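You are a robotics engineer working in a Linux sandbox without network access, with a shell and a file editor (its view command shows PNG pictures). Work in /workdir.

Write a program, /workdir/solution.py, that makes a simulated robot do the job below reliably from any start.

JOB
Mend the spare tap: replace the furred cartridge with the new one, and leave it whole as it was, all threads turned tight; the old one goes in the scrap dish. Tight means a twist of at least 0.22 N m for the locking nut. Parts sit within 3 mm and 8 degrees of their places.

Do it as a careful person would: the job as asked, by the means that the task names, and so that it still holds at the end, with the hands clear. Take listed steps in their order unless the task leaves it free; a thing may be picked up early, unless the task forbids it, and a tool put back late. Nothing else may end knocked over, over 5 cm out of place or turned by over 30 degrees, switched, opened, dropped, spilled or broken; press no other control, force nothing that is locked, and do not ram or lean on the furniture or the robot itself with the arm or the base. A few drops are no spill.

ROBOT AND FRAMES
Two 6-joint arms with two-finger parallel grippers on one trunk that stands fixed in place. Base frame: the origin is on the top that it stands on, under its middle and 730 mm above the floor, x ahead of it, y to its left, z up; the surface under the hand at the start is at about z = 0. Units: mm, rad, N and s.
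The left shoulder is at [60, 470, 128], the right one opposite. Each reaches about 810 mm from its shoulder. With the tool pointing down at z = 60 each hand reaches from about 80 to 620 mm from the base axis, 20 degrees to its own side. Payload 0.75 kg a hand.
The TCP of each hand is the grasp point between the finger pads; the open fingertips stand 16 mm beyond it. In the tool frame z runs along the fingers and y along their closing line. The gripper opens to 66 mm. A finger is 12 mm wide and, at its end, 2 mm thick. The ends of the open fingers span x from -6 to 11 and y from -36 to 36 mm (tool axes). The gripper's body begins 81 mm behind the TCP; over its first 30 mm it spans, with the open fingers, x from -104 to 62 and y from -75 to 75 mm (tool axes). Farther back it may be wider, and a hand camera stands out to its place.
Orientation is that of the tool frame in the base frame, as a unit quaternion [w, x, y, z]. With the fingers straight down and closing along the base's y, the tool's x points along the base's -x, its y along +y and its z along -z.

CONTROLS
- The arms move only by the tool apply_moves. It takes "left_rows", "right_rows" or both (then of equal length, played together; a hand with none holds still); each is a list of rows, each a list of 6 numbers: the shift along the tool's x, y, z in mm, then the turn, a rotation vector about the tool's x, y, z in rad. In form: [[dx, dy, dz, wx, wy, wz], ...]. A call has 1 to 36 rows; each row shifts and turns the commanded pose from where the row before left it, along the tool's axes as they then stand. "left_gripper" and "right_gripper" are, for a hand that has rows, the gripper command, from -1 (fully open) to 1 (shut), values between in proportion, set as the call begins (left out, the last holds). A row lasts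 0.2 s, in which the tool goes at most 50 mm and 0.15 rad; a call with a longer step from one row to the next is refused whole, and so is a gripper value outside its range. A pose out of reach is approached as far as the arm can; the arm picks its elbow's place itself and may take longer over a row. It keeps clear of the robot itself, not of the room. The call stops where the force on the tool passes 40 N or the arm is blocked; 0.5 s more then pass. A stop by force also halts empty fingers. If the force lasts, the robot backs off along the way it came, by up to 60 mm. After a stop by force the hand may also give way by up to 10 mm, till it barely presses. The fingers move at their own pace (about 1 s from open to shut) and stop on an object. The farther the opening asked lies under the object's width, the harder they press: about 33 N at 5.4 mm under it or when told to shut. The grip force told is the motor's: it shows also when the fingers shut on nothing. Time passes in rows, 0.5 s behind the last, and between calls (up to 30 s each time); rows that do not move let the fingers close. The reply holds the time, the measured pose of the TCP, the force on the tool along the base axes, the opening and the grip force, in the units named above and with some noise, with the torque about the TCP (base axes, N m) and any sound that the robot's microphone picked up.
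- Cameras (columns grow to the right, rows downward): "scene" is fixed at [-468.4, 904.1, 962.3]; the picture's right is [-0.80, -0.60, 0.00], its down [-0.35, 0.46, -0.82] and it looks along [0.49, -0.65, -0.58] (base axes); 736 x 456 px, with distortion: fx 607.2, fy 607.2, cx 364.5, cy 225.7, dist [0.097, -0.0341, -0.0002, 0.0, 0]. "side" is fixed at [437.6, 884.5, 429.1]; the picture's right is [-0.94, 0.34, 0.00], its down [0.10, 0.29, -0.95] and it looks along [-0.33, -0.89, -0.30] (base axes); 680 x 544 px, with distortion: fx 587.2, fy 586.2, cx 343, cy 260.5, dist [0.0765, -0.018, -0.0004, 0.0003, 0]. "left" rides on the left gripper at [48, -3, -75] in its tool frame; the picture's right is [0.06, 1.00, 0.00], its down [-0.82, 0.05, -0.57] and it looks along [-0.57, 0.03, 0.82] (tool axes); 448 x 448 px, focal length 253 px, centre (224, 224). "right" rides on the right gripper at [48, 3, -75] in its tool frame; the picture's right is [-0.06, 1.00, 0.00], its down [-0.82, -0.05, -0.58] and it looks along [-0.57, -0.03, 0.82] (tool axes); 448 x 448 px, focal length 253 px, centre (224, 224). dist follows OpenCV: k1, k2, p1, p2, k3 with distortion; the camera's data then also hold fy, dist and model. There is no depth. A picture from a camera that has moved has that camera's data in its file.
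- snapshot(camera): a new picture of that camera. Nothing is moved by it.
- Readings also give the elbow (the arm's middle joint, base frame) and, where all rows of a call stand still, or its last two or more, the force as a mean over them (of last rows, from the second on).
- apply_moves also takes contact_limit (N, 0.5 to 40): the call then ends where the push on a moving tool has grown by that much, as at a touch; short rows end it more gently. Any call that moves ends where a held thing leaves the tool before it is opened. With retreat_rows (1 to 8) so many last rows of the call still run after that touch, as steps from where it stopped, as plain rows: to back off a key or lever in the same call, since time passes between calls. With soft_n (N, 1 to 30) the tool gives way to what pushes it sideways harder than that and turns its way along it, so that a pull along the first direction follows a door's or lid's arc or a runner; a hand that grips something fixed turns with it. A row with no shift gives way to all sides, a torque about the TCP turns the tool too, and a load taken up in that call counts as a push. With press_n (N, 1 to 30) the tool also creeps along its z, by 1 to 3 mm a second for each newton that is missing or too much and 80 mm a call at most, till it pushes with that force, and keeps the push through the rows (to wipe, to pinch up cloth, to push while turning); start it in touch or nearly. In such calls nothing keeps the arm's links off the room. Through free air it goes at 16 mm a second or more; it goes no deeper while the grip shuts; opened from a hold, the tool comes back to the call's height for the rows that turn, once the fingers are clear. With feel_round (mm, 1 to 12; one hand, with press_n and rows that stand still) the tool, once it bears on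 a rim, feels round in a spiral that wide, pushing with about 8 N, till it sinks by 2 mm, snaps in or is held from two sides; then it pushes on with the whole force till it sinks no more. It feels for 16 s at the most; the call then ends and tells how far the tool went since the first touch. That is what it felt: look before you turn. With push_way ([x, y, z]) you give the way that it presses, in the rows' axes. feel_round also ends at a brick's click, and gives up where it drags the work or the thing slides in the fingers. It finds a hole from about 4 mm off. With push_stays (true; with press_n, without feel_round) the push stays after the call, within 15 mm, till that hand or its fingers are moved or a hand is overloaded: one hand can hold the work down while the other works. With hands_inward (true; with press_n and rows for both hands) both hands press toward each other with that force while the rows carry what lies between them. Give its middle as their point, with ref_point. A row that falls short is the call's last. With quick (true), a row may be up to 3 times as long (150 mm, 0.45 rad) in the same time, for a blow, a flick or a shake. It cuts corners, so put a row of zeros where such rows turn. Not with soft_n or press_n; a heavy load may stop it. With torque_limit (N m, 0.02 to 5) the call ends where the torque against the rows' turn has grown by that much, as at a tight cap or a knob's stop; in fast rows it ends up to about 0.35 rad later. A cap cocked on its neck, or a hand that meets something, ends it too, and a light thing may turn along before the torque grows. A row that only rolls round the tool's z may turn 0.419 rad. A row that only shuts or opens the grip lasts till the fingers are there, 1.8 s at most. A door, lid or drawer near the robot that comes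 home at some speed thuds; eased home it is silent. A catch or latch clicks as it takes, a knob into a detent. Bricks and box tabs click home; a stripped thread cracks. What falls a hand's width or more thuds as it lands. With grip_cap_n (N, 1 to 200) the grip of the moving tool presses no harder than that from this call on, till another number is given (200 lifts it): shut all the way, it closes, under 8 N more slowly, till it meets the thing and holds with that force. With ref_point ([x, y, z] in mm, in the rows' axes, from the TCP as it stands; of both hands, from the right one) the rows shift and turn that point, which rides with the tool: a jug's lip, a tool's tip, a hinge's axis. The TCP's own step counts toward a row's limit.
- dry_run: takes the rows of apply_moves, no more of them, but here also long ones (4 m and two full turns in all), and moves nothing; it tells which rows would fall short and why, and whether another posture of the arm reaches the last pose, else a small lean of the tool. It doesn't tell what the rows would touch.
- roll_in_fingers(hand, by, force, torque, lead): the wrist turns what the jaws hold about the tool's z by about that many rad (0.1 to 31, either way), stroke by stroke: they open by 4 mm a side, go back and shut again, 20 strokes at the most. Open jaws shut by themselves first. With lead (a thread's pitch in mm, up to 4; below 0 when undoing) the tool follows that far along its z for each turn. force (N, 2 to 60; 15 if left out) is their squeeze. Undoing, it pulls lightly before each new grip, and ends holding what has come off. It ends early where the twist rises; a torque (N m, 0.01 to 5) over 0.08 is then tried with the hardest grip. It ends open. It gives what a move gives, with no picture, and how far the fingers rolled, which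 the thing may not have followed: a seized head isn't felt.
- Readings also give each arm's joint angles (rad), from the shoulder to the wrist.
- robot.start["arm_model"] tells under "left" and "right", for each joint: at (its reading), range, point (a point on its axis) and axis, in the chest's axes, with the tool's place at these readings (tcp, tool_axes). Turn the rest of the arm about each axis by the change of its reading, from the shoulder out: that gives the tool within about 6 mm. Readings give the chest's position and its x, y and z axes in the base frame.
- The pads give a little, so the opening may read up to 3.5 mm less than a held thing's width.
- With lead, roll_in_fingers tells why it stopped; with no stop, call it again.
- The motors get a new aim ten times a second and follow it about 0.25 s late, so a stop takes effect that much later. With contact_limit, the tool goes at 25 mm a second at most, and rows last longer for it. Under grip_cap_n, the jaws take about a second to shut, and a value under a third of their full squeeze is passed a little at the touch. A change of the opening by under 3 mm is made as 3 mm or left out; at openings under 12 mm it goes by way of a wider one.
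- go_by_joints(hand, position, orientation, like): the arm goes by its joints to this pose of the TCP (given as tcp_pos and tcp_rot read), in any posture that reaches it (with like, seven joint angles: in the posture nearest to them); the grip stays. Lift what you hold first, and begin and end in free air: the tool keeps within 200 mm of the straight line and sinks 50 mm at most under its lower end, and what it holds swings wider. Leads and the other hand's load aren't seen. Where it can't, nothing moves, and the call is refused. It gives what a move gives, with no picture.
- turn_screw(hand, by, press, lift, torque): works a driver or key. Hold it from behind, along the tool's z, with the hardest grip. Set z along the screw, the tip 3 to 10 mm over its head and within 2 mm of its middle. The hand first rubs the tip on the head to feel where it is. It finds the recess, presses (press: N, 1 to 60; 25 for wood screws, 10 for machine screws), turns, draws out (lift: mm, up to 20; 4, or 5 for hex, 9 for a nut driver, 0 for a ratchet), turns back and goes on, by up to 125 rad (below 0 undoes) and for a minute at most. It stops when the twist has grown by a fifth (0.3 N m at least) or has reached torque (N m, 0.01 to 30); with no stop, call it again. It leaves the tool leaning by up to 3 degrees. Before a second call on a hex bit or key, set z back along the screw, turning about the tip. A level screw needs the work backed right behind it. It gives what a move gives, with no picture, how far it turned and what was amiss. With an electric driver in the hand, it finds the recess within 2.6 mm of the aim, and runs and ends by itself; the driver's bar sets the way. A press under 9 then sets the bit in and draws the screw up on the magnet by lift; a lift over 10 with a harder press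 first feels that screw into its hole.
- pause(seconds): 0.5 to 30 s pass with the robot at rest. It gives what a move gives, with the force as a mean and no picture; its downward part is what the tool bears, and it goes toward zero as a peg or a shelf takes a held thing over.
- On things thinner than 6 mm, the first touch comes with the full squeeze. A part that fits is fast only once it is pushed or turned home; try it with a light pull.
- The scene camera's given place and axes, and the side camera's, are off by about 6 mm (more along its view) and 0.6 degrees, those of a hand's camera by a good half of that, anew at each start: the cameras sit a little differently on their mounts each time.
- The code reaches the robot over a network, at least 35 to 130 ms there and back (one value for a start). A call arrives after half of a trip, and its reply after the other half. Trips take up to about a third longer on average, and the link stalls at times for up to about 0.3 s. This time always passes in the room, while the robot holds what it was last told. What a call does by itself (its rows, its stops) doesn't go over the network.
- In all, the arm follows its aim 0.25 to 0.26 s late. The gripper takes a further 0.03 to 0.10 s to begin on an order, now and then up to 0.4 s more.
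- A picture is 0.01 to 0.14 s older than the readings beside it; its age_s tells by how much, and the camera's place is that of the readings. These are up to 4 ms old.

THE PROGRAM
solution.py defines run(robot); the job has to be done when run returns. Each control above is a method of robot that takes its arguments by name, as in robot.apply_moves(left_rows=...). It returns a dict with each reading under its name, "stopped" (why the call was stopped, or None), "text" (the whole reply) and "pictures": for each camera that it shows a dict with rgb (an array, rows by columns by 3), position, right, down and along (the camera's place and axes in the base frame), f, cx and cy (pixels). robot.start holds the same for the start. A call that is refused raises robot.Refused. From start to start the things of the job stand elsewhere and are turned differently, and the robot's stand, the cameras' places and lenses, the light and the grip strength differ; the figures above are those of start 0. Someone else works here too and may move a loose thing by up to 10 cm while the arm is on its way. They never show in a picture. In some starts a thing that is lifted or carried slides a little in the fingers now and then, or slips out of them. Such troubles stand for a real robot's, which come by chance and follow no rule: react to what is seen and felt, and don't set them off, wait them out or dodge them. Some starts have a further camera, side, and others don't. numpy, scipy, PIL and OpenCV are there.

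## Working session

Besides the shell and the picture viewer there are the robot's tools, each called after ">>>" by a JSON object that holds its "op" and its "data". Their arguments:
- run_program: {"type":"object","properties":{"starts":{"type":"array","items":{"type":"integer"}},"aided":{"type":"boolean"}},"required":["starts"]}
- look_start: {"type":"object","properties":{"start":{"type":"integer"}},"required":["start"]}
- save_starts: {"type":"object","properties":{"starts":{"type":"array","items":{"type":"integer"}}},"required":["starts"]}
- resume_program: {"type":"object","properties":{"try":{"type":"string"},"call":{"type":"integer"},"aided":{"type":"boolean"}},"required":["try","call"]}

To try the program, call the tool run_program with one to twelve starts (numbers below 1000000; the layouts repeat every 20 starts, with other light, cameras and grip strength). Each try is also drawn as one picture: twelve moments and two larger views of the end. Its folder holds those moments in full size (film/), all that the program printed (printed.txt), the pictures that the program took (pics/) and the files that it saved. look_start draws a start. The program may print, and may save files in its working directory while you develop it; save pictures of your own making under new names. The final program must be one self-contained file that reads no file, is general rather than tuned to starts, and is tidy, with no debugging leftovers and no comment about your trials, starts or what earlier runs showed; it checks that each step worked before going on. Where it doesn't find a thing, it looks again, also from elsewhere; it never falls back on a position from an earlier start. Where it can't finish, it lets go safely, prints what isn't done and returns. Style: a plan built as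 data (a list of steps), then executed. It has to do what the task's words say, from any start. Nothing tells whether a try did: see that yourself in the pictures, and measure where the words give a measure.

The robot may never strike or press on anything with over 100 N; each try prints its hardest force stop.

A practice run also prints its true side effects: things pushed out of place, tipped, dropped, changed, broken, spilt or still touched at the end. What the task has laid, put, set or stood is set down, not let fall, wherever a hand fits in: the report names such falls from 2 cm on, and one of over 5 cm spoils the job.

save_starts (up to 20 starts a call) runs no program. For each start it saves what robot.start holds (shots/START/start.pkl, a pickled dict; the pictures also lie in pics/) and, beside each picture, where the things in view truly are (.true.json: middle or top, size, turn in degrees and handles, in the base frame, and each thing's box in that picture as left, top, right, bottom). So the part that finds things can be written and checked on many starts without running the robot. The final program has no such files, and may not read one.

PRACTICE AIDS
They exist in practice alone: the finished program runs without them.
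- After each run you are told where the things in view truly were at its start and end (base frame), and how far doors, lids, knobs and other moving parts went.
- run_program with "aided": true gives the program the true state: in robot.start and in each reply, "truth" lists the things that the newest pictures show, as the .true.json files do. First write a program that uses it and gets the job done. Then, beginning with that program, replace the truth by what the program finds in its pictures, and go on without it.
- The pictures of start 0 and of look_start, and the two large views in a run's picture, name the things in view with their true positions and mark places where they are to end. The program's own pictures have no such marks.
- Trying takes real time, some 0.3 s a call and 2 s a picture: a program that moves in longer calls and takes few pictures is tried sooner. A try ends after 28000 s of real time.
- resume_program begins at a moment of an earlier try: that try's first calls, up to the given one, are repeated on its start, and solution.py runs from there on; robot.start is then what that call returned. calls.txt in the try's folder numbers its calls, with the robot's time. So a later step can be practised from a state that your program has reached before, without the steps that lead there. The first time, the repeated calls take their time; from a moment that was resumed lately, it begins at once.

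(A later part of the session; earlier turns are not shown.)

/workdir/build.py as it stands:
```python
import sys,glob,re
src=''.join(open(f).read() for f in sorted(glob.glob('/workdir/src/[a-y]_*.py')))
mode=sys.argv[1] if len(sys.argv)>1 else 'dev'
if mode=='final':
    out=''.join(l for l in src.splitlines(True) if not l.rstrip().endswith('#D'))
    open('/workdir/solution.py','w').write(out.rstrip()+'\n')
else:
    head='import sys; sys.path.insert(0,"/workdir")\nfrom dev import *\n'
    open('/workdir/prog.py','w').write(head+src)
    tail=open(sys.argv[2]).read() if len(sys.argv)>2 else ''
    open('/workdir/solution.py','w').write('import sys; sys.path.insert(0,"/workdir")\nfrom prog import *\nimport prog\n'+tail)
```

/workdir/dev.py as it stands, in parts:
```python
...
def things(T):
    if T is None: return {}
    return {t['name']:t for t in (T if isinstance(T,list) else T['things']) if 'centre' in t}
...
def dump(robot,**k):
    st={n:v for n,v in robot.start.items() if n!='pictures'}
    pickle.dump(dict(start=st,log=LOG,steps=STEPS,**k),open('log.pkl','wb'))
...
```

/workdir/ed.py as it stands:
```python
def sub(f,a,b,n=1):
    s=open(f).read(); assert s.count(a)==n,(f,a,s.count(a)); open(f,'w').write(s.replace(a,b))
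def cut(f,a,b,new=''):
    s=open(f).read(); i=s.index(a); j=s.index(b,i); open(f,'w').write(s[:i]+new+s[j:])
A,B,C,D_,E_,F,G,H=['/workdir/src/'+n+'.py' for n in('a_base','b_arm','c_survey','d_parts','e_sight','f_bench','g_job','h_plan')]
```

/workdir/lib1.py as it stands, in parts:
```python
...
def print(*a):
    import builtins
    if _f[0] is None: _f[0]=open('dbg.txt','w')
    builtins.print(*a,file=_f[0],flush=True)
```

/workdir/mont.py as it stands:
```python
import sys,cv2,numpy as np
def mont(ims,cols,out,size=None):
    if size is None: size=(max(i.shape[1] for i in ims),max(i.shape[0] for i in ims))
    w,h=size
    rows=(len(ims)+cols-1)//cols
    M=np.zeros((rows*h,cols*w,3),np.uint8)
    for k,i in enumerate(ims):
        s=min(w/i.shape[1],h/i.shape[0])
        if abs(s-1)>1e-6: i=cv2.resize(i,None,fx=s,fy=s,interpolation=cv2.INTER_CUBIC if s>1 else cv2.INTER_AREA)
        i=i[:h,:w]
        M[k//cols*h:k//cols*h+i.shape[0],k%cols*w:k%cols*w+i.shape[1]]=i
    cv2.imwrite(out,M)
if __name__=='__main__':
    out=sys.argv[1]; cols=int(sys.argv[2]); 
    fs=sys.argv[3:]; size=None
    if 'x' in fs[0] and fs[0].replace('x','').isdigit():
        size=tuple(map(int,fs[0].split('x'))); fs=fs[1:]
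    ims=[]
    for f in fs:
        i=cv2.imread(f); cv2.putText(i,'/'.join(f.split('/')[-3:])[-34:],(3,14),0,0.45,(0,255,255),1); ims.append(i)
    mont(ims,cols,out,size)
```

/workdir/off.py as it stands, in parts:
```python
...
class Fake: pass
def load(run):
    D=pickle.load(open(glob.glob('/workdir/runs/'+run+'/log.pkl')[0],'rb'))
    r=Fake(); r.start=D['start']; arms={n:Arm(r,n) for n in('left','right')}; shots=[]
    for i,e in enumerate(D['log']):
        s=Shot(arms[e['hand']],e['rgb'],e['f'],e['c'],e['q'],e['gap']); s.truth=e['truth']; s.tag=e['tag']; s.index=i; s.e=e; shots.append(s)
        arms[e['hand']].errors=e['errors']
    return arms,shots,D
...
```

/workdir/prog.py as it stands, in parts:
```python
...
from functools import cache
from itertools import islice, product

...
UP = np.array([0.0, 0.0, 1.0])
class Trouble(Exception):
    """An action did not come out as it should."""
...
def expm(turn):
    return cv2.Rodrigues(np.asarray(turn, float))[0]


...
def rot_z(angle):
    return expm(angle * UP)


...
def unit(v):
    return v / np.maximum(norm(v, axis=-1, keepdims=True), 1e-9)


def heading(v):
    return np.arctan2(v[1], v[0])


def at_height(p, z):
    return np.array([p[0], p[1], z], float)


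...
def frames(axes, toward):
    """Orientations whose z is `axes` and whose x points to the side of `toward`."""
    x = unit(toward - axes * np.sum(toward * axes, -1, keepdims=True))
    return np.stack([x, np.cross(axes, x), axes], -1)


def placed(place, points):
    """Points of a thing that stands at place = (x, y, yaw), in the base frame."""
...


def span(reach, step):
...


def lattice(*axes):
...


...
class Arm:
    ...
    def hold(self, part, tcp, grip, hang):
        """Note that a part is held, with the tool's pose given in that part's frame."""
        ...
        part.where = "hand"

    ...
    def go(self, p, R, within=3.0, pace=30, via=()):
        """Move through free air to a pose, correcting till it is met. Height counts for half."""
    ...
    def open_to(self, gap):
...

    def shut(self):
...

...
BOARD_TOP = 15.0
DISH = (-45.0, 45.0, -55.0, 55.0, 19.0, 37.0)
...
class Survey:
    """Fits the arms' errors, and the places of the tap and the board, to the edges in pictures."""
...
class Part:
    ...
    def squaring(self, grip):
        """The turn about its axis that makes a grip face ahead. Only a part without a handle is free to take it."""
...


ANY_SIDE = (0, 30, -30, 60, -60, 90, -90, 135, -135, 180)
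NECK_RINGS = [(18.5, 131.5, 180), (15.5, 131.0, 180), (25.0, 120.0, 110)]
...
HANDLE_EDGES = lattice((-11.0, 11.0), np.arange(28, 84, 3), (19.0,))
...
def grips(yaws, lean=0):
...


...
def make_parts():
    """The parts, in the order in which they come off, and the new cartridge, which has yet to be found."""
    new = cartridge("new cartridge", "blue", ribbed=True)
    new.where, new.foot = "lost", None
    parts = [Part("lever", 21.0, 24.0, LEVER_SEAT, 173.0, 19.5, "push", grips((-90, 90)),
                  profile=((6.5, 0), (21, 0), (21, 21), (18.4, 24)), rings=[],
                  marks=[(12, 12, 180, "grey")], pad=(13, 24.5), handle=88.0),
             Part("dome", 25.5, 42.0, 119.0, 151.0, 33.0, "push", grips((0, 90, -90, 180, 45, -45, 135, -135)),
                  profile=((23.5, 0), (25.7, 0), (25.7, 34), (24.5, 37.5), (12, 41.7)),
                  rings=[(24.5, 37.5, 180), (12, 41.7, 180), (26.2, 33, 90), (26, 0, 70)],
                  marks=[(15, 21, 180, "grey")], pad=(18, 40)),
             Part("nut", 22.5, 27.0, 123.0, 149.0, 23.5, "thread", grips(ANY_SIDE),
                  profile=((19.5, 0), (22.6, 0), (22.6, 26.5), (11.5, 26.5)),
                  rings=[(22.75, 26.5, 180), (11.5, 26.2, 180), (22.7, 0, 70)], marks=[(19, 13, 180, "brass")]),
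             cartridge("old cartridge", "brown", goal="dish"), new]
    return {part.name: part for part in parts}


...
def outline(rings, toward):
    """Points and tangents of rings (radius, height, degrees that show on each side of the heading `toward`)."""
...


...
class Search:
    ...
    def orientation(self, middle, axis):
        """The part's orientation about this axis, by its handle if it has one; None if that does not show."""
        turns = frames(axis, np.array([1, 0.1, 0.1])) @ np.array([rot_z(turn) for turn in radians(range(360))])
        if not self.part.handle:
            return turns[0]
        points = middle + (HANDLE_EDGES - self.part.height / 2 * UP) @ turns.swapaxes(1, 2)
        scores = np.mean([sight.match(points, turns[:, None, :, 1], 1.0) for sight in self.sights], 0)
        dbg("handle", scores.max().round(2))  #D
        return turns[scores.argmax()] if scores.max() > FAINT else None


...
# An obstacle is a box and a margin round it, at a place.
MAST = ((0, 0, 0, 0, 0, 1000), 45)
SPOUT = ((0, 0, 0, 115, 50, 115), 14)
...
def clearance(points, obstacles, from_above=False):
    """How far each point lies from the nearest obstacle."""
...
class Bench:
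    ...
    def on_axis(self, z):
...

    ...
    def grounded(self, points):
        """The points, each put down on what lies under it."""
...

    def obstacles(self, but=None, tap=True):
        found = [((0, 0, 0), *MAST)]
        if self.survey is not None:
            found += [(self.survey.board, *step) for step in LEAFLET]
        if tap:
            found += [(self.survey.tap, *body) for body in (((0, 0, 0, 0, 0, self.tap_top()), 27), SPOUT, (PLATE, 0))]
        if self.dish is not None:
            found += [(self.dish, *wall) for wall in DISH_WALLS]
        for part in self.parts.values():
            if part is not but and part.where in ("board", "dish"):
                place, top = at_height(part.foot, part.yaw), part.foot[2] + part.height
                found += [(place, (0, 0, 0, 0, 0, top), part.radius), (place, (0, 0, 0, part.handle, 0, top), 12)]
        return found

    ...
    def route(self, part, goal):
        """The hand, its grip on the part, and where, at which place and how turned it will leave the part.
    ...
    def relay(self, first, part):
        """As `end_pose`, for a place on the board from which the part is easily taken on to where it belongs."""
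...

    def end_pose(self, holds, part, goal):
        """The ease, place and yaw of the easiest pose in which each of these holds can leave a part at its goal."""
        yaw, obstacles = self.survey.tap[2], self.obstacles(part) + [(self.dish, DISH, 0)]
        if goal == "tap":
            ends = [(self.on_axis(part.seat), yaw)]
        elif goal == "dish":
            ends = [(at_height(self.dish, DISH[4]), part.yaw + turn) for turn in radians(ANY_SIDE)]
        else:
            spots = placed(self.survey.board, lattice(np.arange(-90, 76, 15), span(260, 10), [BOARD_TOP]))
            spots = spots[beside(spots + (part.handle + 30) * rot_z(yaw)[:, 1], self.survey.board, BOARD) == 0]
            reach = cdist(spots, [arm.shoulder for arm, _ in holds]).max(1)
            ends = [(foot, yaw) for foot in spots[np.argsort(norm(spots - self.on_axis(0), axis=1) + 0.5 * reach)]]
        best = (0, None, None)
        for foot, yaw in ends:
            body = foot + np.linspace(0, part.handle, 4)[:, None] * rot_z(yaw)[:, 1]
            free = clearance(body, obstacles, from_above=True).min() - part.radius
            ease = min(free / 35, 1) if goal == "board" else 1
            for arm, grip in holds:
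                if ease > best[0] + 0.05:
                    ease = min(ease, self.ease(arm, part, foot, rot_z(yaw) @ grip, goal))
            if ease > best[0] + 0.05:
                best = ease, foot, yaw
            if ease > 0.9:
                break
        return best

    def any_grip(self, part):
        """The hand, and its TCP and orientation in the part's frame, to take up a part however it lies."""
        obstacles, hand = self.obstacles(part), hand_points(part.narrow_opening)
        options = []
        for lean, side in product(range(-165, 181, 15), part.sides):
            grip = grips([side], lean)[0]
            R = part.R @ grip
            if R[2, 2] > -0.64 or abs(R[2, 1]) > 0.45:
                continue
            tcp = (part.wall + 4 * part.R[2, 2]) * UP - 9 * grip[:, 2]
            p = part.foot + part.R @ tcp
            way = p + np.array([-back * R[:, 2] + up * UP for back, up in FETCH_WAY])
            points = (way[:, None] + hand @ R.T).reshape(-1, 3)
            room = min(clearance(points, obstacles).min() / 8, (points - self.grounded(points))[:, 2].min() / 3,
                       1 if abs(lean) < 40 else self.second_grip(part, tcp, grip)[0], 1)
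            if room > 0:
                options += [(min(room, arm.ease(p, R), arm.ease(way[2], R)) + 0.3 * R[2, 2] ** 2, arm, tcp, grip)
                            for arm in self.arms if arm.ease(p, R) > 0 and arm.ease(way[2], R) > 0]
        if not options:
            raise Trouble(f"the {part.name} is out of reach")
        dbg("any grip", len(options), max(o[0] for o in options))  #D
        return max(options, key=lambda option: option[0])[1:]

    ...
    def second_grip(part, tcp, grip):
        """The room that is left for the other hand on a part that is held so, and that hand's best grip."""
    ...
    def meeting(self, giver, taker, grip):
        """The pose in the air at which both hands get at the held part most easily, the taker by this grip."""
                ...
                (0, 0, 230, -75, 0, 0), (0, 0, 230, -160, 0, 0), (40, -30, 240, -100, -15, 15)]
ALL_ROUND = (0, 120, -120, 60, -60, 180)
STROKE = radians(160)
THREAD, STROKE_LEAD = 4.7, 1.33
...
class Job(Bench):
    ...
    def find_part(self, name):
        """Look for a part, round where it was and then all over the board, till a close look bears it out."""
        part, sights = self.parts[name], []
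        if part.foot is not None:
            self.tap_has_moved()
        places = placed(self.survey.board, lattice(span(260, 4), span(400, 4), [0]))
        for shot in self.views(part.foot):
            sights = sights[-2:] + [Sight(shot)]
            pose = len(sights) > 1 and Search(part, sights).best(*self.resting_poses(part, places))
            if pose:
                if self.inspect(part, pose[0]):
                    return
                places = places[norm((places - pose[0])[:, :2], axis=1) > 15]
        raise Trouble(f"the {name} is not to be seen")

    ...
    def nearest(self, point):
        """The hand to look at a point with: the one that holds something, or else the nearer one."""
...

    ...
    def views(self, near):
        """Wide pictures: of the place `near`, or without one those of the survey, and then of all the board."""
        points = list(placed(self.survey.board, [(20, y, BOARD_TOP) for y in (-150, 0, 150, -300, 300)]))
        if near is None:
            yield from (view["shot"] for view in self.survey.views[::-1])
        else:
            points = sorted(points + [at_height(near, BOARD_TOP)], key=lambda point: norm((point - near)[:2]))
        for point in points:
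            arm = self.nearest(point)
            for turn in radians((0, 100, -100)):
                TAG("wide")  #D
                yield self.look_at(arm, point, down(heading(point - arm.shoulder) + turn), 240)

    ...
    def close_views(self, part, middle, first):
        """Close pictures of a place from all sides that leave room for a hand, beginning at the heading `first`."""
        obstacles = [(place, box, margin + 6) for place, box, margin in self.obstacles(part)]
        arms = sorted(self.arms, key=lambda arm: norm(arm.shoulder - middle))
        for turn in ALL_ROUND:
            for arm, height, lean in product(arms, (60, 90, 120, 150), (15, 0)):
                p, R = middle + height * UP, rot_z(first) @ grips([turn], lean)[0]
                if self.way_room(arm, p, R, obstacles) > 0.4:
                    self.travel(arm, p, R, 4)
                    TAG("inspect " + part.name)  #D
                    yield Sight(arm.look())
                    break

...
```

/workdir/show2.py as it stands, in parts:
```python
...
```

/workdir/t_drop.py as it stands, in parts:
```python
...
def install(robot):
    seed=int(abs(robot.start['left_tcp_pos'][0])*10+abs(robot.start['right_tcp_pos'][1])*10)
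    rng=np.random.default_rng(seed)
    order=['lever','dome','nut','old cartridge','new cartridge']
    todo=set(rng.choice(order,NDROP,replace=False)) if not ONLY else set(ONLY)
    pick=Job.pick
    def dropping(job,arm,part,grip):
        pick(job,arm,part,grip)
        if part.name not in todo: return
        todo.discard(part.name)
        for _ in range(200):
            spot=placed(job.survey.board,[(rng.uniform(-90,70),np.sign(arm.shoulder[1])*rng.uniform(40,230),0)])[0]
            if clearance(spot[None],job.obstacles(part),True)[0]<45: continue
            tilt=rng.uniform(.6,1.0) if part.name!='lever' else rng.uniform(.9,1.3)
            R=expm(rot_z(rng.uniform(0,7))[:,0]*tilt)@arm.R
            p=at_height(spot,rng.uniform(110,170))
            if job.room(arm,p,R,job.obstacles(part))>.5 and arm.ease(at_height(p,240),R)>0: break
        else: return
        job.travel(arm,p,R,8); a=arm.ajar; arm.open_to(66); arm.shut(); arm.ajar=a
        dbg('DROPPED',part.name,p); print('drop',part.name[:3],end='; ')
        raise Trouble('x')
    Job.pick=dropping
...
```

View /workdir/v/a.png

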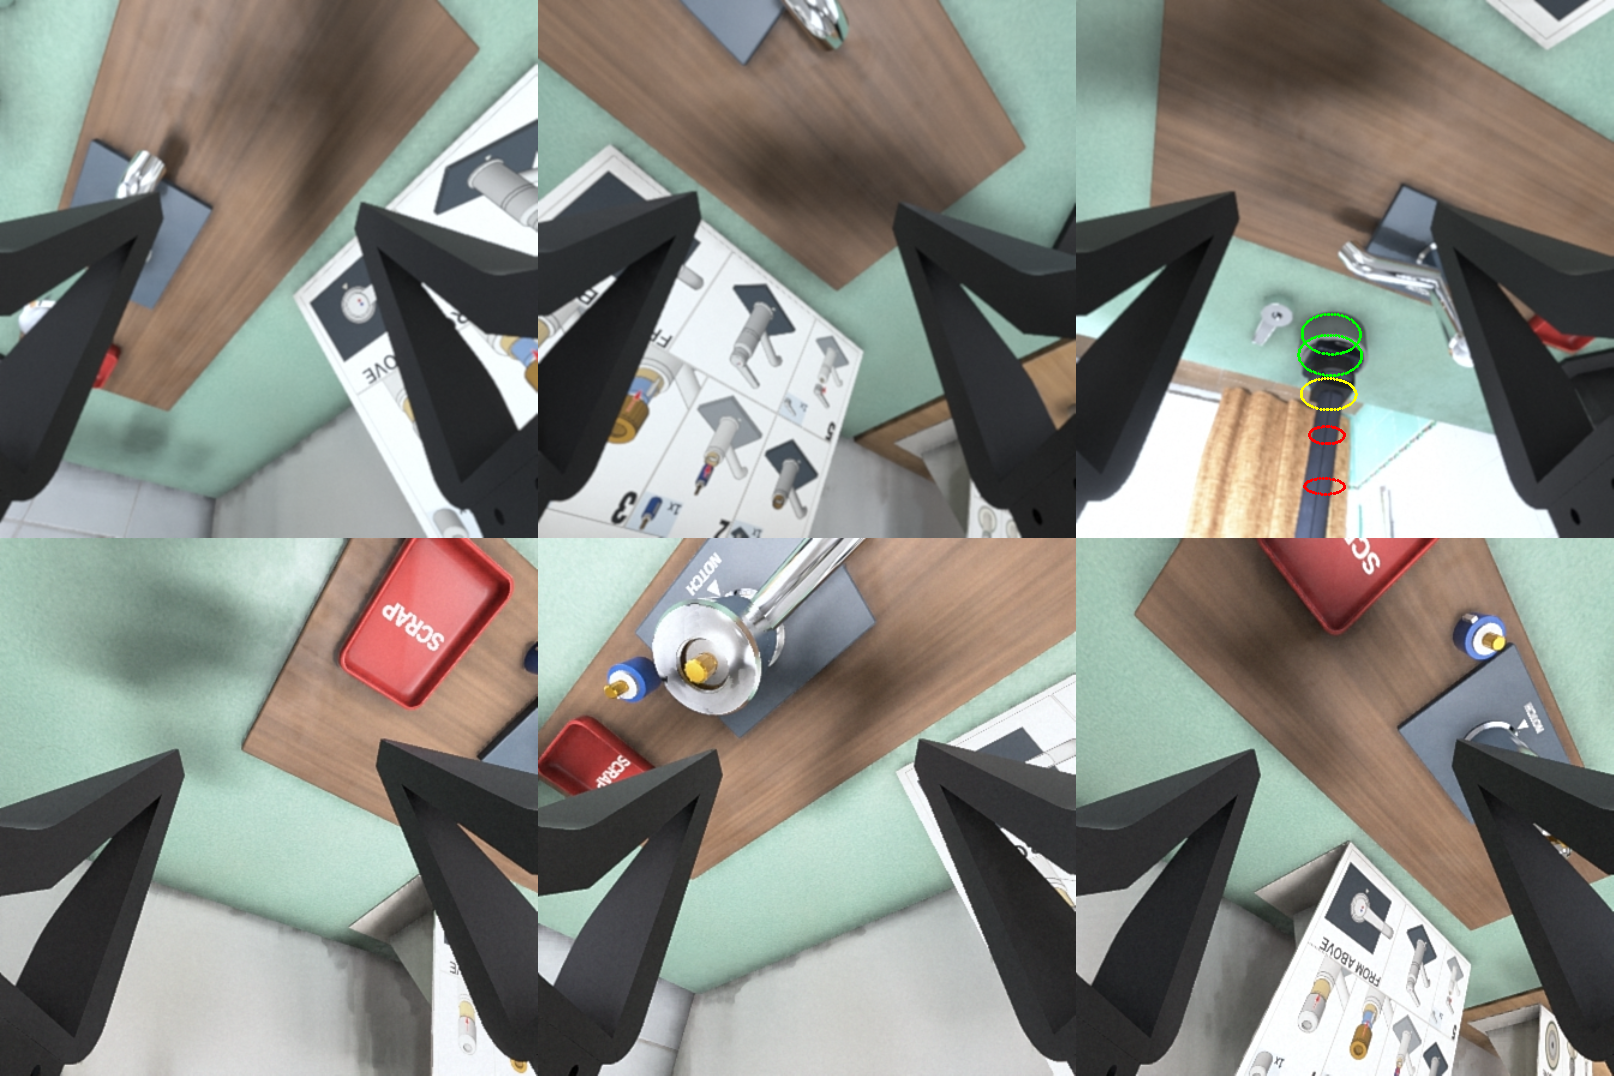

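```bash
cd /workdir
cat > e6.py <<'EOF'
from ed import *
sub(F,'MAST = ((0, 0, 0, 0, 0, 1000), 45)','MAST = [((0, 0, 0, 0, 0, 95), 45), ((0, 0, 0, 0, 0, 1000), 23)]')
sub(F,'found = [((0, 0, 0), *MAST)]','found = [((0, 0, 0), *piece) for piece in MAST]')
sub(G,'''            for arm, height, lean in product(arms, (60, 90, 120, 150), (15, 0)):
                p, R = middle + height * UP, rot_z(first) @ grips([turn], lean)[0]
''','''            for arm, distance, lean in product(arms, (65, 95, 125, 155), (15, 0, 30, -15)):
                R = rot_z(first) @ grips([turn], lean)[0]
                p = middle - distance * R[:, 2]
''')
sub(E_,'''        turns = frames(axis, np.array([1, 0.1, 0.1])) @''','''        turns = frames(axis, self.part.R @ [1, 0, 0.1]) @''')
sub(G,'''[(20, y, BOARD_TOP) for y in (-150, 0, 150, -300, 300)]''','''WIDE_VIEWS''')
sub(G,'''ALL_ROUND = ''','''WIDE_VIEWS = [(x, y, BOARD_TOP) for x in (40, -130) for y in (-90, 90, -260, 260)]  # in the board's frame
ALL_ROUND = ''')
sub(G,'lattice(span(260, 4), span(400, 4), [0]))','lattice(np.arange(-300, 260, 4), span(400, 4), [0]))')
EOF
python3 e6.py && python3 build.py dev t_drop.py && cat > mc.py <<'EOF'
from off import *
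import json,collections
prog.dbg=lambda *a: None
arms,shots,D=load('019_start7')
r=Fake(); r.start=D['start']; rng=np.random.default_rng(int(sys.argv[3]) if len(sys.argv)>3 else 0)
name=sys.argv[1]; res=collections.Counter()
def setup(st):
    T={}
    for f in glob.glob(f'shots/{st}/**/*.true.json',recursive=True): T.update(things(json.load(open(f))))
    j=Job(r); tap=np.r_[T['dome cover']['centre'][:2],0.]; j.survey=Survey(tap); j.survey.board=tap+[50,10,0]; j.arms.sort(key=lambda a:norm(a.shoulder[:2]-tap[:2]))
    j.dish=at_height(T['scrap dish']['centre'],radians(T['scrap dish']['yaw'])); n=j.parts['new cartridge']; n.foot=at_height(T['new cartridge']['centre'],15); n.R=rot_z(radians(T['new cartridge']['yaw']+90)); n.where='board'
    spots={'lever':(110,120),'dome':(-40,180),'nut':(35,220)} if tap[1]>0 else {'lever':(95,-210),'dome':(125,50),'nut':(35,-130)}
    for k,p in j.parts.items():
        if k==name: break
        if k in spots: p.where='board'; p.foot=at_height(tap[:2]+spots[k],15)
        else: p.where='dish'; p.foot=at_height(j.dish,19)
    return j,tap
for i in range(int(sys.argv[2])):
    j,tap=setup(rng.integers(20)); p=j.parts[name]; p.where='lost'
    while True:
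        m=j.grounded([at_height(tap,0)+rot_z(rng.uniform(0,7))[:,0]*rng.uniform(45,230)])[0]
        mode=rng.choice({'lever':['up','down'],'dome':['up','down','side'],'nut':['up','down','side']}.get(name,['up','side','side']))
        R=rot_z(rng.uniform(0,7))@expm([{'up':0,'down':pi,'side':pi/2}[mode],0,0]); mid=m+UP*(p.radius if mode=='side' else p.height/2)
        foot=mid-R[:,2]*p.height/2
        pts=foot+np.vstack([outline([(rr,z,180) for rr,z in p.profile],0)[0]]+([HANDLE_EDGES] if p.handle else []))@R.T
        if clearance(pts+UP,j.obstacles(p)).min()>0 and (pts-j.grounded(pts))[:,2].min()>-1: break
    n=[0]
    j.travel=lambda *a: n.__setitem__(0,n[0]+1)
    for a in j.arms: a.look=lambda: None
    prog.Sight=lambda s: None
    list(islice(j.close_views(p,mid,heading(mid-j.nearest(mid).shoulder)),3))
    p.foot,p.R=foot,R; p.where='board' if mode=='up' else 'askew'; out='?'
    if mode=='up' and j.route(p,p.goal): out='route'
    else:
        try:
            arm,tcp,grip=j.any_grip(p); turn=p.squaring(grip); tcp,grip=turn@tcp,turn@grip; arm.hold(p,tcp,grip,70); out='grip'
            if grip[2,2]>-.766 or j.end_pose([(arm,grip)],p,'board')[0]<.1:
                g2=j.second_grip(p,tcp,grip)[1]; taker=[a for a in j.arms if a is not arm][0]; j.meeting(arm,taker,g2); out='meet'
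                if j.relay((taker,p.squaring(g2)@g2),p)[0]<.1: out='no relay'
        except Trouble as e: out='FAIL '+str(e)[-12:]
    if n[0]<2: out+=' noview'
    res[out]+=1
    if out not in('route','grip','meet'): print(name,tap[:2],(mid-at_height(tap,0)).round(),mode,np.degrees(heading(R[:,1] if mode!='side' else R[:,2])).round(),out,flush=True)
print(res)
EOF
(python3 mc.py lever 60 > v/mc1.txt & python3 mc.py "new cartridge" 45 > v/mc2.txt; wait); cat v/mc1.txt v/mc2.txt
```

```text
lever [145.  45.] [ 49. -14.  40.] up 23.0 FAIL out of reach
lever [195.  45.] [-161. -102.   12.] up 25.0 FAIL out of reach
lever [145.  45.] [53.  5. 40.] up 60.0 FAIL out of reach
lever [145.  45.] [-53. -31.  40.] up 124.0 FAIL out of reach
lever [145.  45.] [37. 46. 40.] up 78.0 FAIL out of reach
lever [195.  45.] [110. -79.  27.] down -53.0 no relay
lever [145.  45.] [-31. -42.  40.] up -42.0 FAIL out of reach
lever [145.  45.] [-59.  49.  40.] up 32.0 FAIL out of reach
lever [195. -55.] [94. 88. 27.] down 68.0 no relay
lever [145.  45.] [101. -59.  27.] down 97.0 no relay
lever [195.  45.] [ 54. 144.  27.] down -66.0 no relay
lever [195.  45.] [127.  83.  27.] down -56.0 no relay
lever [195.  45.] [-114.   86.   12.] down -138.0 no relay
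lever [145.  45.] [ 56. 141.  27.] down 179.0 no relay
Counter({'route': 19, 'meet': 15, 'grip': 12, 'FAIL out of reach': 7, 'no relay': 7})
new cartridge [145.  45.] [-172. -134.   15.] side -123.0 FAIL out of reach
new cartridge [245.  45.] [-49.  63.  43.] side 180.0 FAIL out of reach
new cartridge [195.  45.] [-39. -56.  43.] side -75.0 FAIL out of reach
Counter({'meet': 25, 'route': 10, 'grip': 7, 'FAIL out of reach': 3})
```

```bash
cd /workdir && cat > e7.py <<'EOF'
from ed import *
cut(F,'''    def end_pose(self, holds, part, goal):''','''    def any_grip''','''    def ends(self, holds, part, goal):
        """The places and yaws in which a part may be left at a goal, each with the most ease that it allows."""
        yaw = self.survey.tap[2]
        if goal == "tap":
            yield 1, self.on_axis(part.seat), yaw
        elif goal == "dish":
            yield from ((1, at_height(self.dish, DISH[4]), part.yaw + turn) for turn in radians(ANY_SIDE))
        else:
            obstacles = self.obstacles(part) + [(self.dish, DISH, 0)]
            spots = placed(self.survey.board, lattice(np.arange(-90, 76, 15), span(240, 10), [BOARD_TOP]))
            reach = cdist(spots, [arm.shoulder for arm, _ in holds]).max(1)
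            spots = spots[np.argsort(norm(spots - self.on_axis(0), axis=1) + 0.5 * reach)]
            for turn in radians(ALL_ROUND):
                free = np.min([clearance(spots + along * rot_z(yaw + turn)[:, 1], obstacles, from_above=True)
                               for along in np.linspace(0, part.handle, 4)], 0) - part.radius
                yield from zip(np.minimum(free / 35, 0.5 if turn else 1), spots, repeat(yaw + turn))

    def end_pose(self, holds, part, goal):
        """The ease, place and yaw of the easiest pose in which each of these holds can leave a part at its goal."""
        best = (0, None, None)
        for ease, foot, yaw in self.ends(holds, part, goal):
            for arm, grip in holds:
                if ease > best[0] + 0.05:
                    ease = min(ease, self.ease(arm, part, foot, rot_z(yaw) @ grip, goal))
            if ease > best[0] + 0.05:
                best = ease, foot, yaw
            if ease > 0.9:
                break
        return best

''')
sub(A,'from itertools import islice, product','from itertools import islice, product, repeat')
sub(G,'ALL_ROUND = (0, 120, -120, 60, -60, 180)\n','')
sub(D_,'ANY_SIDE = ','ALL_ROUND = (0, 120, -120, 60, -60, 180)\nANY_SIDE = ')
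EOF
python3 e7.py && python3 build.py dev t_drop.py && time (python3 mc.py lever 60 > v/mc1.txt & (python3 mc.py dome 30 > v/mc2.txt; python3 mc.py nut 30 >> v/mc2.txt); wait); cat v/mc1.txt v/mc2.txt; for s in 40 41 54; do grep -B14 -A1 "^TROUBLE [^x]" runs/029_start$s/dbg.txt | cut -c1-150 | grep -v "^lower"; echo; done
```

```text
lever [145.  45.] [ 49. -14.  40.] up 23.0 FAIL out of reach
lever [195.  45.] [-161. -102.   12.] up 25.0 FAIL out of reach
lever [145.  45.] [53.  5. 40.] up 60.0 FAIL out of reach
lever [145.  45.] [-53. -31.  40.] up 124.0 FAIL out of reach
lever [145.  45.] [37. 46. 40.] up 78.0 FAIL out of reach
lever [145.  45.] [-31. -42.  40.] up -42.0 FAIL out of reach
lever [145.  45.] [-59.  49.  40.] up 32.0 FAIL out of reach
Counter({'meet': 21, 'route': 19, 'grip': 13, 'FAIL out of reach': 7})
dome [245.  45.] [55. -8. 54.] side -30.0 FAIL out of reach
dome [145.  45.] [ 46. 109.  40.] side -85.0 FAIL out of reach
dome [245.  45.] [-49.  63.  54.] side 180.0 FAIL out of reach
Counter({'meet': 19, 'route': 6, 'FAIL out of reach': 3, 'grip': 2})
nut [195.  45.] [87. -4. 38.] side -56.0 FAIL out of reach
nut [145.  45.] [-53. 109.  38.] side -122.0 FAIL out of reach
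nut [195.  45.] [ 46. 109.  38.] side -85.0 FAIL out of reach
nut [245.  45.] [-49.  63.  50.] side 180.0 FAIL out of reach
Counter({'meet': 16, 'route': 7, 'FAIL out of reach': 4, 'grip': 3})
short 27.8
STIR 3.0 [ 0.2 -0.8  4. ] [ 1.3 -7.   7. ]
short 24.6
STIR 2.0 [ 0.4 -0.4  4. ] [ 0.3 -4.8  5.4]
short 23.5
STIR 1.2 [ 0.8 -0.5  4. ] [ 0.3 -2.1  3.4]
short 23.3
TROUBLE the dome does not go home [('bring', 1281), ('mount', 1674), ('insert', 1704)] 325
bear 0 at [138.9  39.4 175.3] F [-0.9  2.1 -1.9] gap 50.2

bear -5 at [248.2  41.9 177.7] F [-2.2  5.7  6.2] gap 31.7
bear -10 at [248.1  42.2 177.4] F [  4.1 -10.9  20.1] gap 31.7
   heard snap 850.0
bear -15 at [248.   42.5 176.6] F [ 2.1 -3.7 17.8] gap 31.3
bear 0 at [248.   42.4 176.6] F [ 2.3 -5.1  2. ] gap 31.3
l t 852.4 lee 25 to [247.7  42.3 191. ] e [0.1 0.3 0.2] [-0.2 -0.1  0. ] F [-2.2  5.8 -4.7] gap 31.7
POSE 71 left dome | dome 0.47 [248.1  42.9 119.1] err [0.3 0.4 0.1] yaw 0.2 tilt 0.0/0
sits (array([0.4, 0.6, 0.1]), np.float64(0.0))
===== press the lever on 394
ease 0.9624462977750957
ROUTE lever board -> tap left [-90.   0.] [247.7  42.3 161. ] -0.3915346975949074
l t 862.0 lee 25 to [359.4 160.5  69. ] e [ 2.4 -3.2 -0.7] [ 0.2 -0.1 -0. ] F [-1.5  1.5 -1.9] gap 60.7
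l t 863.4 lee 20 to [359.4 160.5  69. ] e [0.4 0.7 0.4] [ 0.1 -0.1 -0. ] F [-1.3  1.9 -2.7] gap 60.7
POSE 72 above lever | lever 1.00 None 
TROUBLE the lever is not where it was [('bring', 1279), ('dropping', 13), ('pick', 1530), ('sight_part', 1503)] 398
bear 0 at [359.  159.7  68.7] F [-2.1  2.3 -3.4] gap 60.7

l t 787.5 lee 25 to [138.3  42.9 191. ] e [-1.7  1.  -2.2] [ 0.4 -0.  -0.2] F [ 0.9 -4.9  1.9] gap 31.6
POSE 69 left dome | dome 0.42 [138.5  43.8 118.2] err [ 0.5 -0.2 -0.8] yaw 0.0 tilt 0.0/0
sits (array([ 0.3,  0.9, -0.8]), np.float64(0.0))
===== press the lever on 374
ease 1.0
ROUTE lever board -> tap left [-90.   0.] [138.3  42.9 161. ] 0.046604987250839065
l t 796.5 lee 25 to [262.3   3.3  69. ] e [-0.3 -1.8  1.1] [-0.2 -0.2 -0.3] F [ 0.6 -1.2  0.6] gap 60.6
l t 797.9 lee 20 to [262.3   3.3  69. ] e [ 0.3  1.2 -0. ] [ 0.2 -0.1  0.2] F [  5.5 -10.8   2.6] gap 60.6
POSE 70 above lever | lever 1.00 [261.7   2.4  13.7] err [-0.3 -1.1 -1.3] yaw 0.4 tilt 0.0/0
l t 800.3 lee 25 to [261.7   2.4  34.5] e [ 0.2  0.9 -0.9] [ 0.  -0.1 -0. ] F [ 1.7 -4.2 -0.6] gap 60.6
l t 801.6 lee 20 to [261.7   2.4  34.5] e [ 0.8 -1.2  1.7] [-0.2 -0.4  0.1] F [ 0.   0.6 -1.5] gap 60.6
l t 803.0 lee 15 to [261.7   2.4  34.5] e [0.4 0.2 0.8] [ 0.2 -0.1  0. ] F [ 0.8 -2.7 -1. ] gap 60.6
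shut 40.0 p [261.3   2.2  33.7] F [ 2.1 -4.5 -0.6]
STOP stopped in row 7 (left hand): the held thing left the tool; the commanded pose is now the measured one 806.5
TROUBLE stopped in row 7 (left hand): the held thing left the tool; the commanded pose is now the measured one [('bring', 1279), ('dropping', 13), ('p
bear 0 at [261.3   5.4 176.9] F [  5.4 -11.2   3.9] gap 0.0
--
in hand [0.6 0.  1.1] [-0.   0.   0.3]
r t 931.9 lee 25 to [232.6   3.6  49.4] e [-0.2  0.1 -0.9] [ 0.  -0.1 -0.1] F [-1.7 -2.5  0. ] gap 40.1
r t 941.2 lee 25 to [233.2   3.9  69. ] e [-0.4 -0.4  1.6] [ 0.1 -0.  -0. ] F [-2.2 -5.  -3.5] gap 61.1
POSE 80 left lever | lever 1.00 [233.1   3.2  14.5] err [ 0.7 -0.3 -0.5] yaw 0.1 tilt 0.0/0
ease 0
any grip 13 0.7483343142772436
RETRIEVE lever right tool z [ 0.1  5.  -8.7] lean on part 30.0
r t 956.3 lee 25 to [232.7 -26.3  80.6] e [ 1.3 -1.  -3.9] [-0.5  0.2 -0.3] F [-0.1  1.8 -1.6] gap 54.1
r t 957.6 lee 20 to [232.7 -26.3  80.6] e [-1.8  0.8 -0.6] [-0.1  0.1  0.2] F [3.7 5.9 0.9] gap 54.1
r t 959.0 lee 15 to [232.7 -26.3  80.6] e [ 0.3 -0.6 -0.6] [-0.2 -0.   0.2] F [5.4 6.7 0. ] gap 54.1
fetch 0.03 [-11.1   0.3   9.5]
TROUBLE the lever is not where it was [('bring', 1275), ('retrieve', 1614)] 443
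bear 0 at [232.4 -26.   80.6] F [5.8 8.5 0.5] gap 54.1

real	2m6.982s
user	4m2.473s
sys	0m0.108s
```

```bash
cd /workdir && awk '/===== press the dome/{f=1} f' runs/029_start40/dbg.txt | cut -c1-150 | head -24; grep -E "^(POSE.*dome|offered|in hand|FOUND dome)" runs/029_start40/dbg.txt | cut -c1-150; echo; awk '/===== press the lever/{f=1} f' runs/029_start54/dbg.txt | grep -E "^(=====|FOUND|RETR|ROUTE|ease|any|fetch|offered|meeting|POSE|TROUBLE|search)" | cut -c1-150; python3 show2.py '029_start54' 'fetch lever|offered lever|held lever' 4 448 0.8 8
```

```text
===== press the dome on 293
ease 0.8300837974274862
ROUTE dome board -> tap left [-0.  0.] [138.4  39.7 119. ] -0.9931025926961917
l t 673.0 lee 25 to [248.5  -3.4  87. ] e [-1.6 -0.2  0.6] [ 0.2 -0.4 -1.4] F [ 0.1 -1.6 -0.8] gap 64.0
l t 674.4 lee 20 to [248.5  -3.4  87. ] e [0.  0.  0.8] [ 0.  -0.1 -0.3] F [ 1.1 -0.9 -1.7] gap 64.0
POSE 56 above dome | dome 0.29 [243.9  -1.9  15. ] err [ 0.1 -0.3  0. ] yaw -172.0 tilt 0.0/180
l t 677.0 lee 25 to [243.9  -1.9  48. ] e [ 0.7 -0.2 -0.5] [ 0.1  0.  -0.2] F [ 3.  -6.3  1.2] gap 64.0
shut 50.4 p [243.1  -1.7  48.6] F [-1.8  6.3 -0.2]
l t 681.9 lee 25 to [243.1  -1.7 220. ] e [ 1.9 -1.1  0.3] [-0.4 -0.3  0.1] F [-3.6  4.9 -2.8] gap 50.4
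l t 684.6 lee 25 to [155.2  98.5 220. ] e [ 1.   1.5 -2.1] [ 0.5  0.2 -0.1] F [ 1.1  0.3 -1.6] gap 50.4
follow 53 49 [-0.3  0.5  0.1]
POSE 57 tap for dome | nut 0.53 [138.1  39.8 123. ] err [-0.4 -0.3  0. ] yaw -170.0 tilt 0.0/0
tap [138.1  40.2  -0.9] [  0.   -0.4 123. ]
l t 686.8 lee 25 to [138.1  39.8 220. ] e [-0.5 -0.6  1.1] [-0.2  0.   0. ] F [-1.4  6.3 -3.7] gap 50.4
POSE 58 held dome | dome 0.24 [138.4  40.5 190.8] err [-0.1  0.4  5.8] yaw -170.9 tilt 2.5/179
l t 689.8 lee 25 to [138.1  39.8 188. ] e [-0.2  1.7 -0.5] [-0.1 -0.  -0. ] F [ 0.7 -2.9  0. ] gap 50.4
l t 691.2 lee 20 to [138.1  39.8 188. ] e [ 0.4 -0.   0.4] [0.1 0.  0. ] F [-0.9 -0.9 -2.7] gap 50.4
lower 31 [-0.4  0.1  3. ] [ 1.1 -4.   5.8]
lower 25 [-0.4  0.1  8.2] [0.4 4.6 3.5]
short 31.2
STIR 1.2 [0.2 0.1 4. ] [ 1.2 -3.8  4.1]
lower 28 [0.2 0.1 5.4] [ 1.7 -8.7 11. ]
lower 22 [ 0.2 -0.   9.1] [ 2.  -8.2 13.9]
short 29.3
POSE 27 above dome | dome 0.41 [138.8  40.1 119. ] err [ 0.3 -0.   0. ] yaw -0.0 tilt 0.0/0
FOUND dome askew [329.2 111.8  42.4] [ 5.  -0.4 -8.6] {'name': 'dome cover', 'centre': [341.0, 119.0, 31.0], 'size': [51.0, 51.0, 42.0], 'yaw': 1.0, '
POSE 35 offered dome | dome 0.26 [272.   26.3 340.8] err [ 2.1 18.4 37.8] yaw 178.5 tilt 86.5/94
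offered [-4.4  2.4 -4.9] [-0.   3.5 -0. ]
POSE 36 held dome | dome 0.20 [244.5  -2.1  51.1] err [-0.3 -0.4  9.1] yaw -171.9 tilt 2.4/176
POSE 37 left dome | dome 0.26 [248.5  -3.4  15. ] err [ 4.7 -1.8  0. ] yaw -172.0 tilt 0.0/180
in hand [0.3 0.3 2.8] [0. 0. 0.]
in hand [-0.1 -0.1 -0.5] [ 0.2 -0.7 -0. ]
in hand [-1.3 -0.4  0.1] [ 0.2 -1.   1.5]
in hand [-0.3  0.3  0.3] [-0.7  0.1 -0. ]
POSE 56 above dome | dome 0.29 [243.9  -1.9  15. ] err [ 0.1 -0.3  0. ] yaw -172.0 tilt 0.0/180
POSE 57 tap for dome | nut 0.53 [138.1  39.8 123. ] err [-0.4 -0.3  0. ] yaw -170.0 tilt 0.0/0
POSE 58 held dome | dome 0.24 [138.4  40.5 190.8] err [-0.1  0.4  5.8] yaw -170.9 tilt 2.5/179
FOUND dome askew [191.3 206.4  54.7] [  0.   -0.1 -10. ] {'name': 'dome cover', 'centre': [196.0, 212.0, 36.0], 'size': [51.0, 51.0, 42.0], 'yaw': 87.
POSE 67 offered dome | dome 0.31 [274.5  26.7 340.7] err [ 0.6 22.8 34.7] yaw 0.6 tilt 89.3/89
offered [-1.7  1.4 -4.1] [ 0.  -0.5 -0. ]
POSE 68 held dome | dome 0.41 [247.6  -1.6  52.1] err [0.8 0.  0.1] yaw 86.0 tilt 0.2/0
in hand [-1.3 -0.2  1.6] [0.  0.2 0. ]
POSE 69 left dome | dome 0.59 [247.3  -1.1  15. ] err [0.6 0.5 0. ] yaw 86.0 tilt 0.0/0
POSE 70 above dome | dome 0.62 [246.3  -1.6  15. ] err [-0.5  0.1  0. ] yaw 86.0 tilt 0.0/0
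POSE 71 tap for dome | nut 0.50 [138.3  39.6 123. ] err [-0.2 -0.5  0. ] yaw -170.1 tilt 0.0/0
POSE 72 held dome | dome 0.35 [139.   39.6 187.3] err [-0.4  0.5  0.3] yaw 86.0 tilt 0.4/0
in hand [-1.2  0.3  1.1] [0.  0.5 0. ]
POSE 74 left dome | dome 0.41 [138.5  40.  119.4] err [ 0.  -0.2  0.4] yaw 85.9 tilt 0.0/0
POSE 76 tap for lever | dome 0.41 [137.5  40.1 119. ] err [-1. -0.  0.] yaw 85.9 tilt 0.0/0
in hand [ 0.1  1.3 -0.5] [ 0.  -0.  -0.6]

===== press the lever on 374
ease 1.0
ROUTE lever board -> tap left [-90.   0.] [138.3  42.9 161. ] 0.046604987250839065
POSE 70 above lever | lever 1.00 [261.7   2.4  13.7] err [-0.3 -1.1 -1.3] yaw 0.4 tilt 0.0/0
TROUBLE stopped in row 7 (left hand): the held thing left the tool; the commanded pose is now the measured one [('bring', 1279), ('dropping', 13), ('p
===== press the lever on 388
search lever [72, 73] 93248 0.24 [271.1  18.7  25. ] t177 | 0.21 [271.3  19.5  33.5] t9 | 0.15 [99.8 86.6 39.9] t6
search lever [74, 75, 76] 2873 0.27 [270.7  18.9  27. ] t178 | 0.08 [261.5   4.2  26.1] t167 | 0.08 [266.7  11.1  37. ] t70
FOUND lever askew [271.2  19.   39. ] [ -0.3  -0.1 -10. ] {'name': 'tap lever', 'centre': [272.0, -12.0, 27.0], 'size': [109.0, 42.0, 24.0], 'yaw': 80
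any grip 23 1.1996380323429214
RETRIEVE lever left tool z [ -0.3  -0.1 -10. ] lean on part 180.0
fetch 0.22 [0.4 2.5 4.2]
meeting 0.9476401224401702 [270.  12. 340.] [  0. -10.   0.]
POSE 78 offered lever | lever 1.00 [269.4  15.2 343.8] err [ 4.9 12.6 30.8] yaw 0.1 tilt 90.0/92
offered [-0.9  1.3 -1.6] [ 0.  -0.   0.8]
POSE 79 held lever | lever 1.00 [233.6   3.2  48.7] err [ 1.2 -0.3  0.7] yaw 1.0 tilt 0.3/1
POSE 80 left lever | lever 1.00 [233.1   3.2  14.5] err [ 0.7 -0.3 -0.5] yaw 0.1 tilt 0.0/0
ease 0
any grip 13 0.7483343142772436
RETRIEVE lever right tool z [ 0.1  5.  -8.7] lean on part 30.0
fetch 0.03 [-11.1   0.3   9.5]
TROUBLE the lever is not where it was [('bring', 1275), ('retrieve', 1614)] 443
===== press the lever on 448
search lever [83, 84] 92277 0.20 [96.2 29.6 44. ] t161 | 0.18 [96.9 28.7 46.6] t10 | 0.16 [285.6  12.7  23.1] t18
search lever [] 0 
search lever [83, 84, 85] 97445 0.20 [282.5  13.7  27.6] t13 | 0.15 [111.5  94.6  34. ] t23 | 0.15 [110.2  93.1  44.8] t162
search lever [86, 87, 88] 2857 0.22 [281.3  14.1  25.9] t6 | 0.09 [285.2   7.   26.2] t101 | 0.08 [276.9  11.3  31. ] t65
POSE 86 inspect lever | lever 1.00 [281.   14.9  14.4] err [-0.1 -1.8 -0.6] yaw -0.1 tilt 0.0/0
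POSE 87 inspect lever | lever 1.00 [281.1  15.7  14. ] err [ 0.  -0.9 -1. ] yaw -1.0 tilt 0.0/0
POSE 88 inspect lever | lever 1.00 [280.6  15.3  14.6] err [-0.5 -1.3 -0.4] yaw -0.4 tilt 0.0/0
FOUND lever board [281.   14.9  15. ] [ 0.  0. 10.] {'name': 'tap lever', 'centre': [291.0, 51.0, 27.0], 'size': [109.0, 42.0, 24.0], 'yaw': -95.0, 't
ease 1.0
ROUTE lever board -> tap left [-90.   0.] [138.3  42.9 161. ] 0.046604987250839065
POSE 89 above lever | lever 1.00 [280.8  14.8  13.7] err [-0.3 -1.8 -1.3] yaw -0.2 tilt 0.0/0
POSE 90 tap for lever | dome 0.32 [137.2  43.5 119. ] err [-0.8 -0.4  0. ] yaw 0.0 tilt 0.0/0
POSE 91 held lever | lever 1.00 [136.8  45.2 187.2] err [-0.2 -0.2  0.2] yaw 0.3 tilt 0.1/0
POSE 93 left lever | lever 1.00 [137.9  43.1 160.2] err [-0.1 -0.3 -0.8] yaw -0.4 tilt 0.0/0
===== take the hands away 500Traceback (most recent call last):
  File "/workdir/show2.py", line 10, in <module>
    im=cv2.resize(e['rgb'][crop[2]:crop[3],crop[0]:crop[1],::-1].copy(),None,fx=sc,fy=sc,interpolation=cv2.INTER_CUBIC)
                           ~~~~^^^
TypeError: 'int' object is not subscriptable
```

View /workdir/v/a.png

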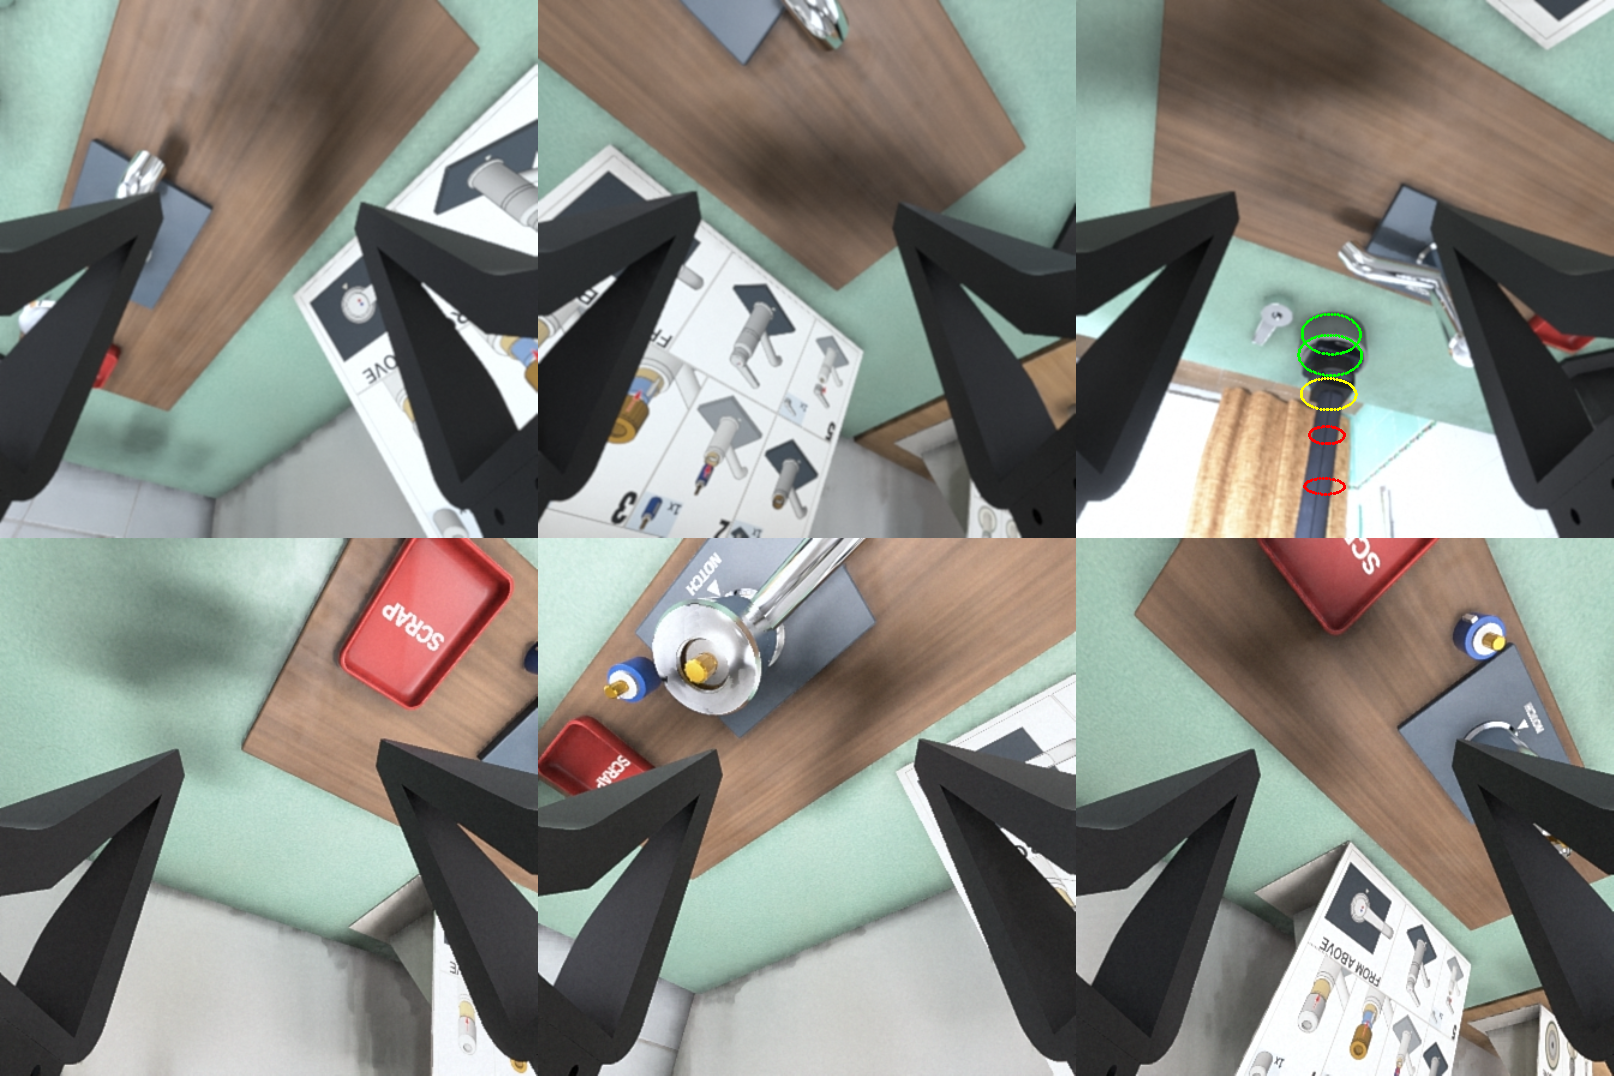

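```bash
cd /workdir && cat > t_drop2.py <<'EOF'
# dev only: lets chosen parts fall while they are lifted or carried, to exercise the recovery
def install(robot):
    seed=int(abs(robot.start['left_tcp_pos'][0])*10+abs(robot.start['right_tcp_pos'][1])*10)
    rng=np.random.default_rng(seed+SEED)
    order=[(n,w) for n in ('lever','dome','nut') for w in ('tap','board')]+[('old cartridge','tap'),('new cartridge','board')]
    todo={order[k] for k in rng.choice(8,NDROP,replace=False)}
    pick=Job.pick
    def dropping(job,arm,part,grip):
        key=(part.name,part.where); p0=part.foot+part.hold*UP
        pick(job,arm,part,grip)
        if key not in todo: return
        todo.discard(key)
        if rng.random()<.4: p=arm.p+(p0-arm.p)*rng.uniform(0,.6)
        elif key[1]=='tap': p=arm.p+unit(at_height(arm.shoulder,0)-at_height(arm.p,0)+[rng.uniform(0,300),0,0])*rng.uniform(5,90)
        else: p=at_height(arm.p+(job.on_axis(0)-arm.p)*rng.uniform(.2,1),arm.p[2])
        arm.go(p,arm.R,8); a=arm.ajar; arm.open_to(66); arm.go(arm.p+25*UP,arm.R,25); arm.shut(); arm.ajar=a
        dbg('DROPPED',key,p); print('drop',part.name[:3],end='; ')
        raise Trouble('x')
    Job.pick=dropping
NDROP=3; SEED=0
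def run(robot):
    install(robot)
    try: prog.run(robot)
    except Exception as e:
        dbg('CRASH',traceback.format_exc()); print('CRASH',repr(e))
    finally:
        job=JOB[0]; dump(robot,tap=TAP0[0] if TAP0 else job.survey and job.survey.tap,board=job.survey and job.survey.board,dish=job.dish)
EOF
python3 build.py dev t_drop2.py && python3 -c "import solution"
```

```text
(no output)
```

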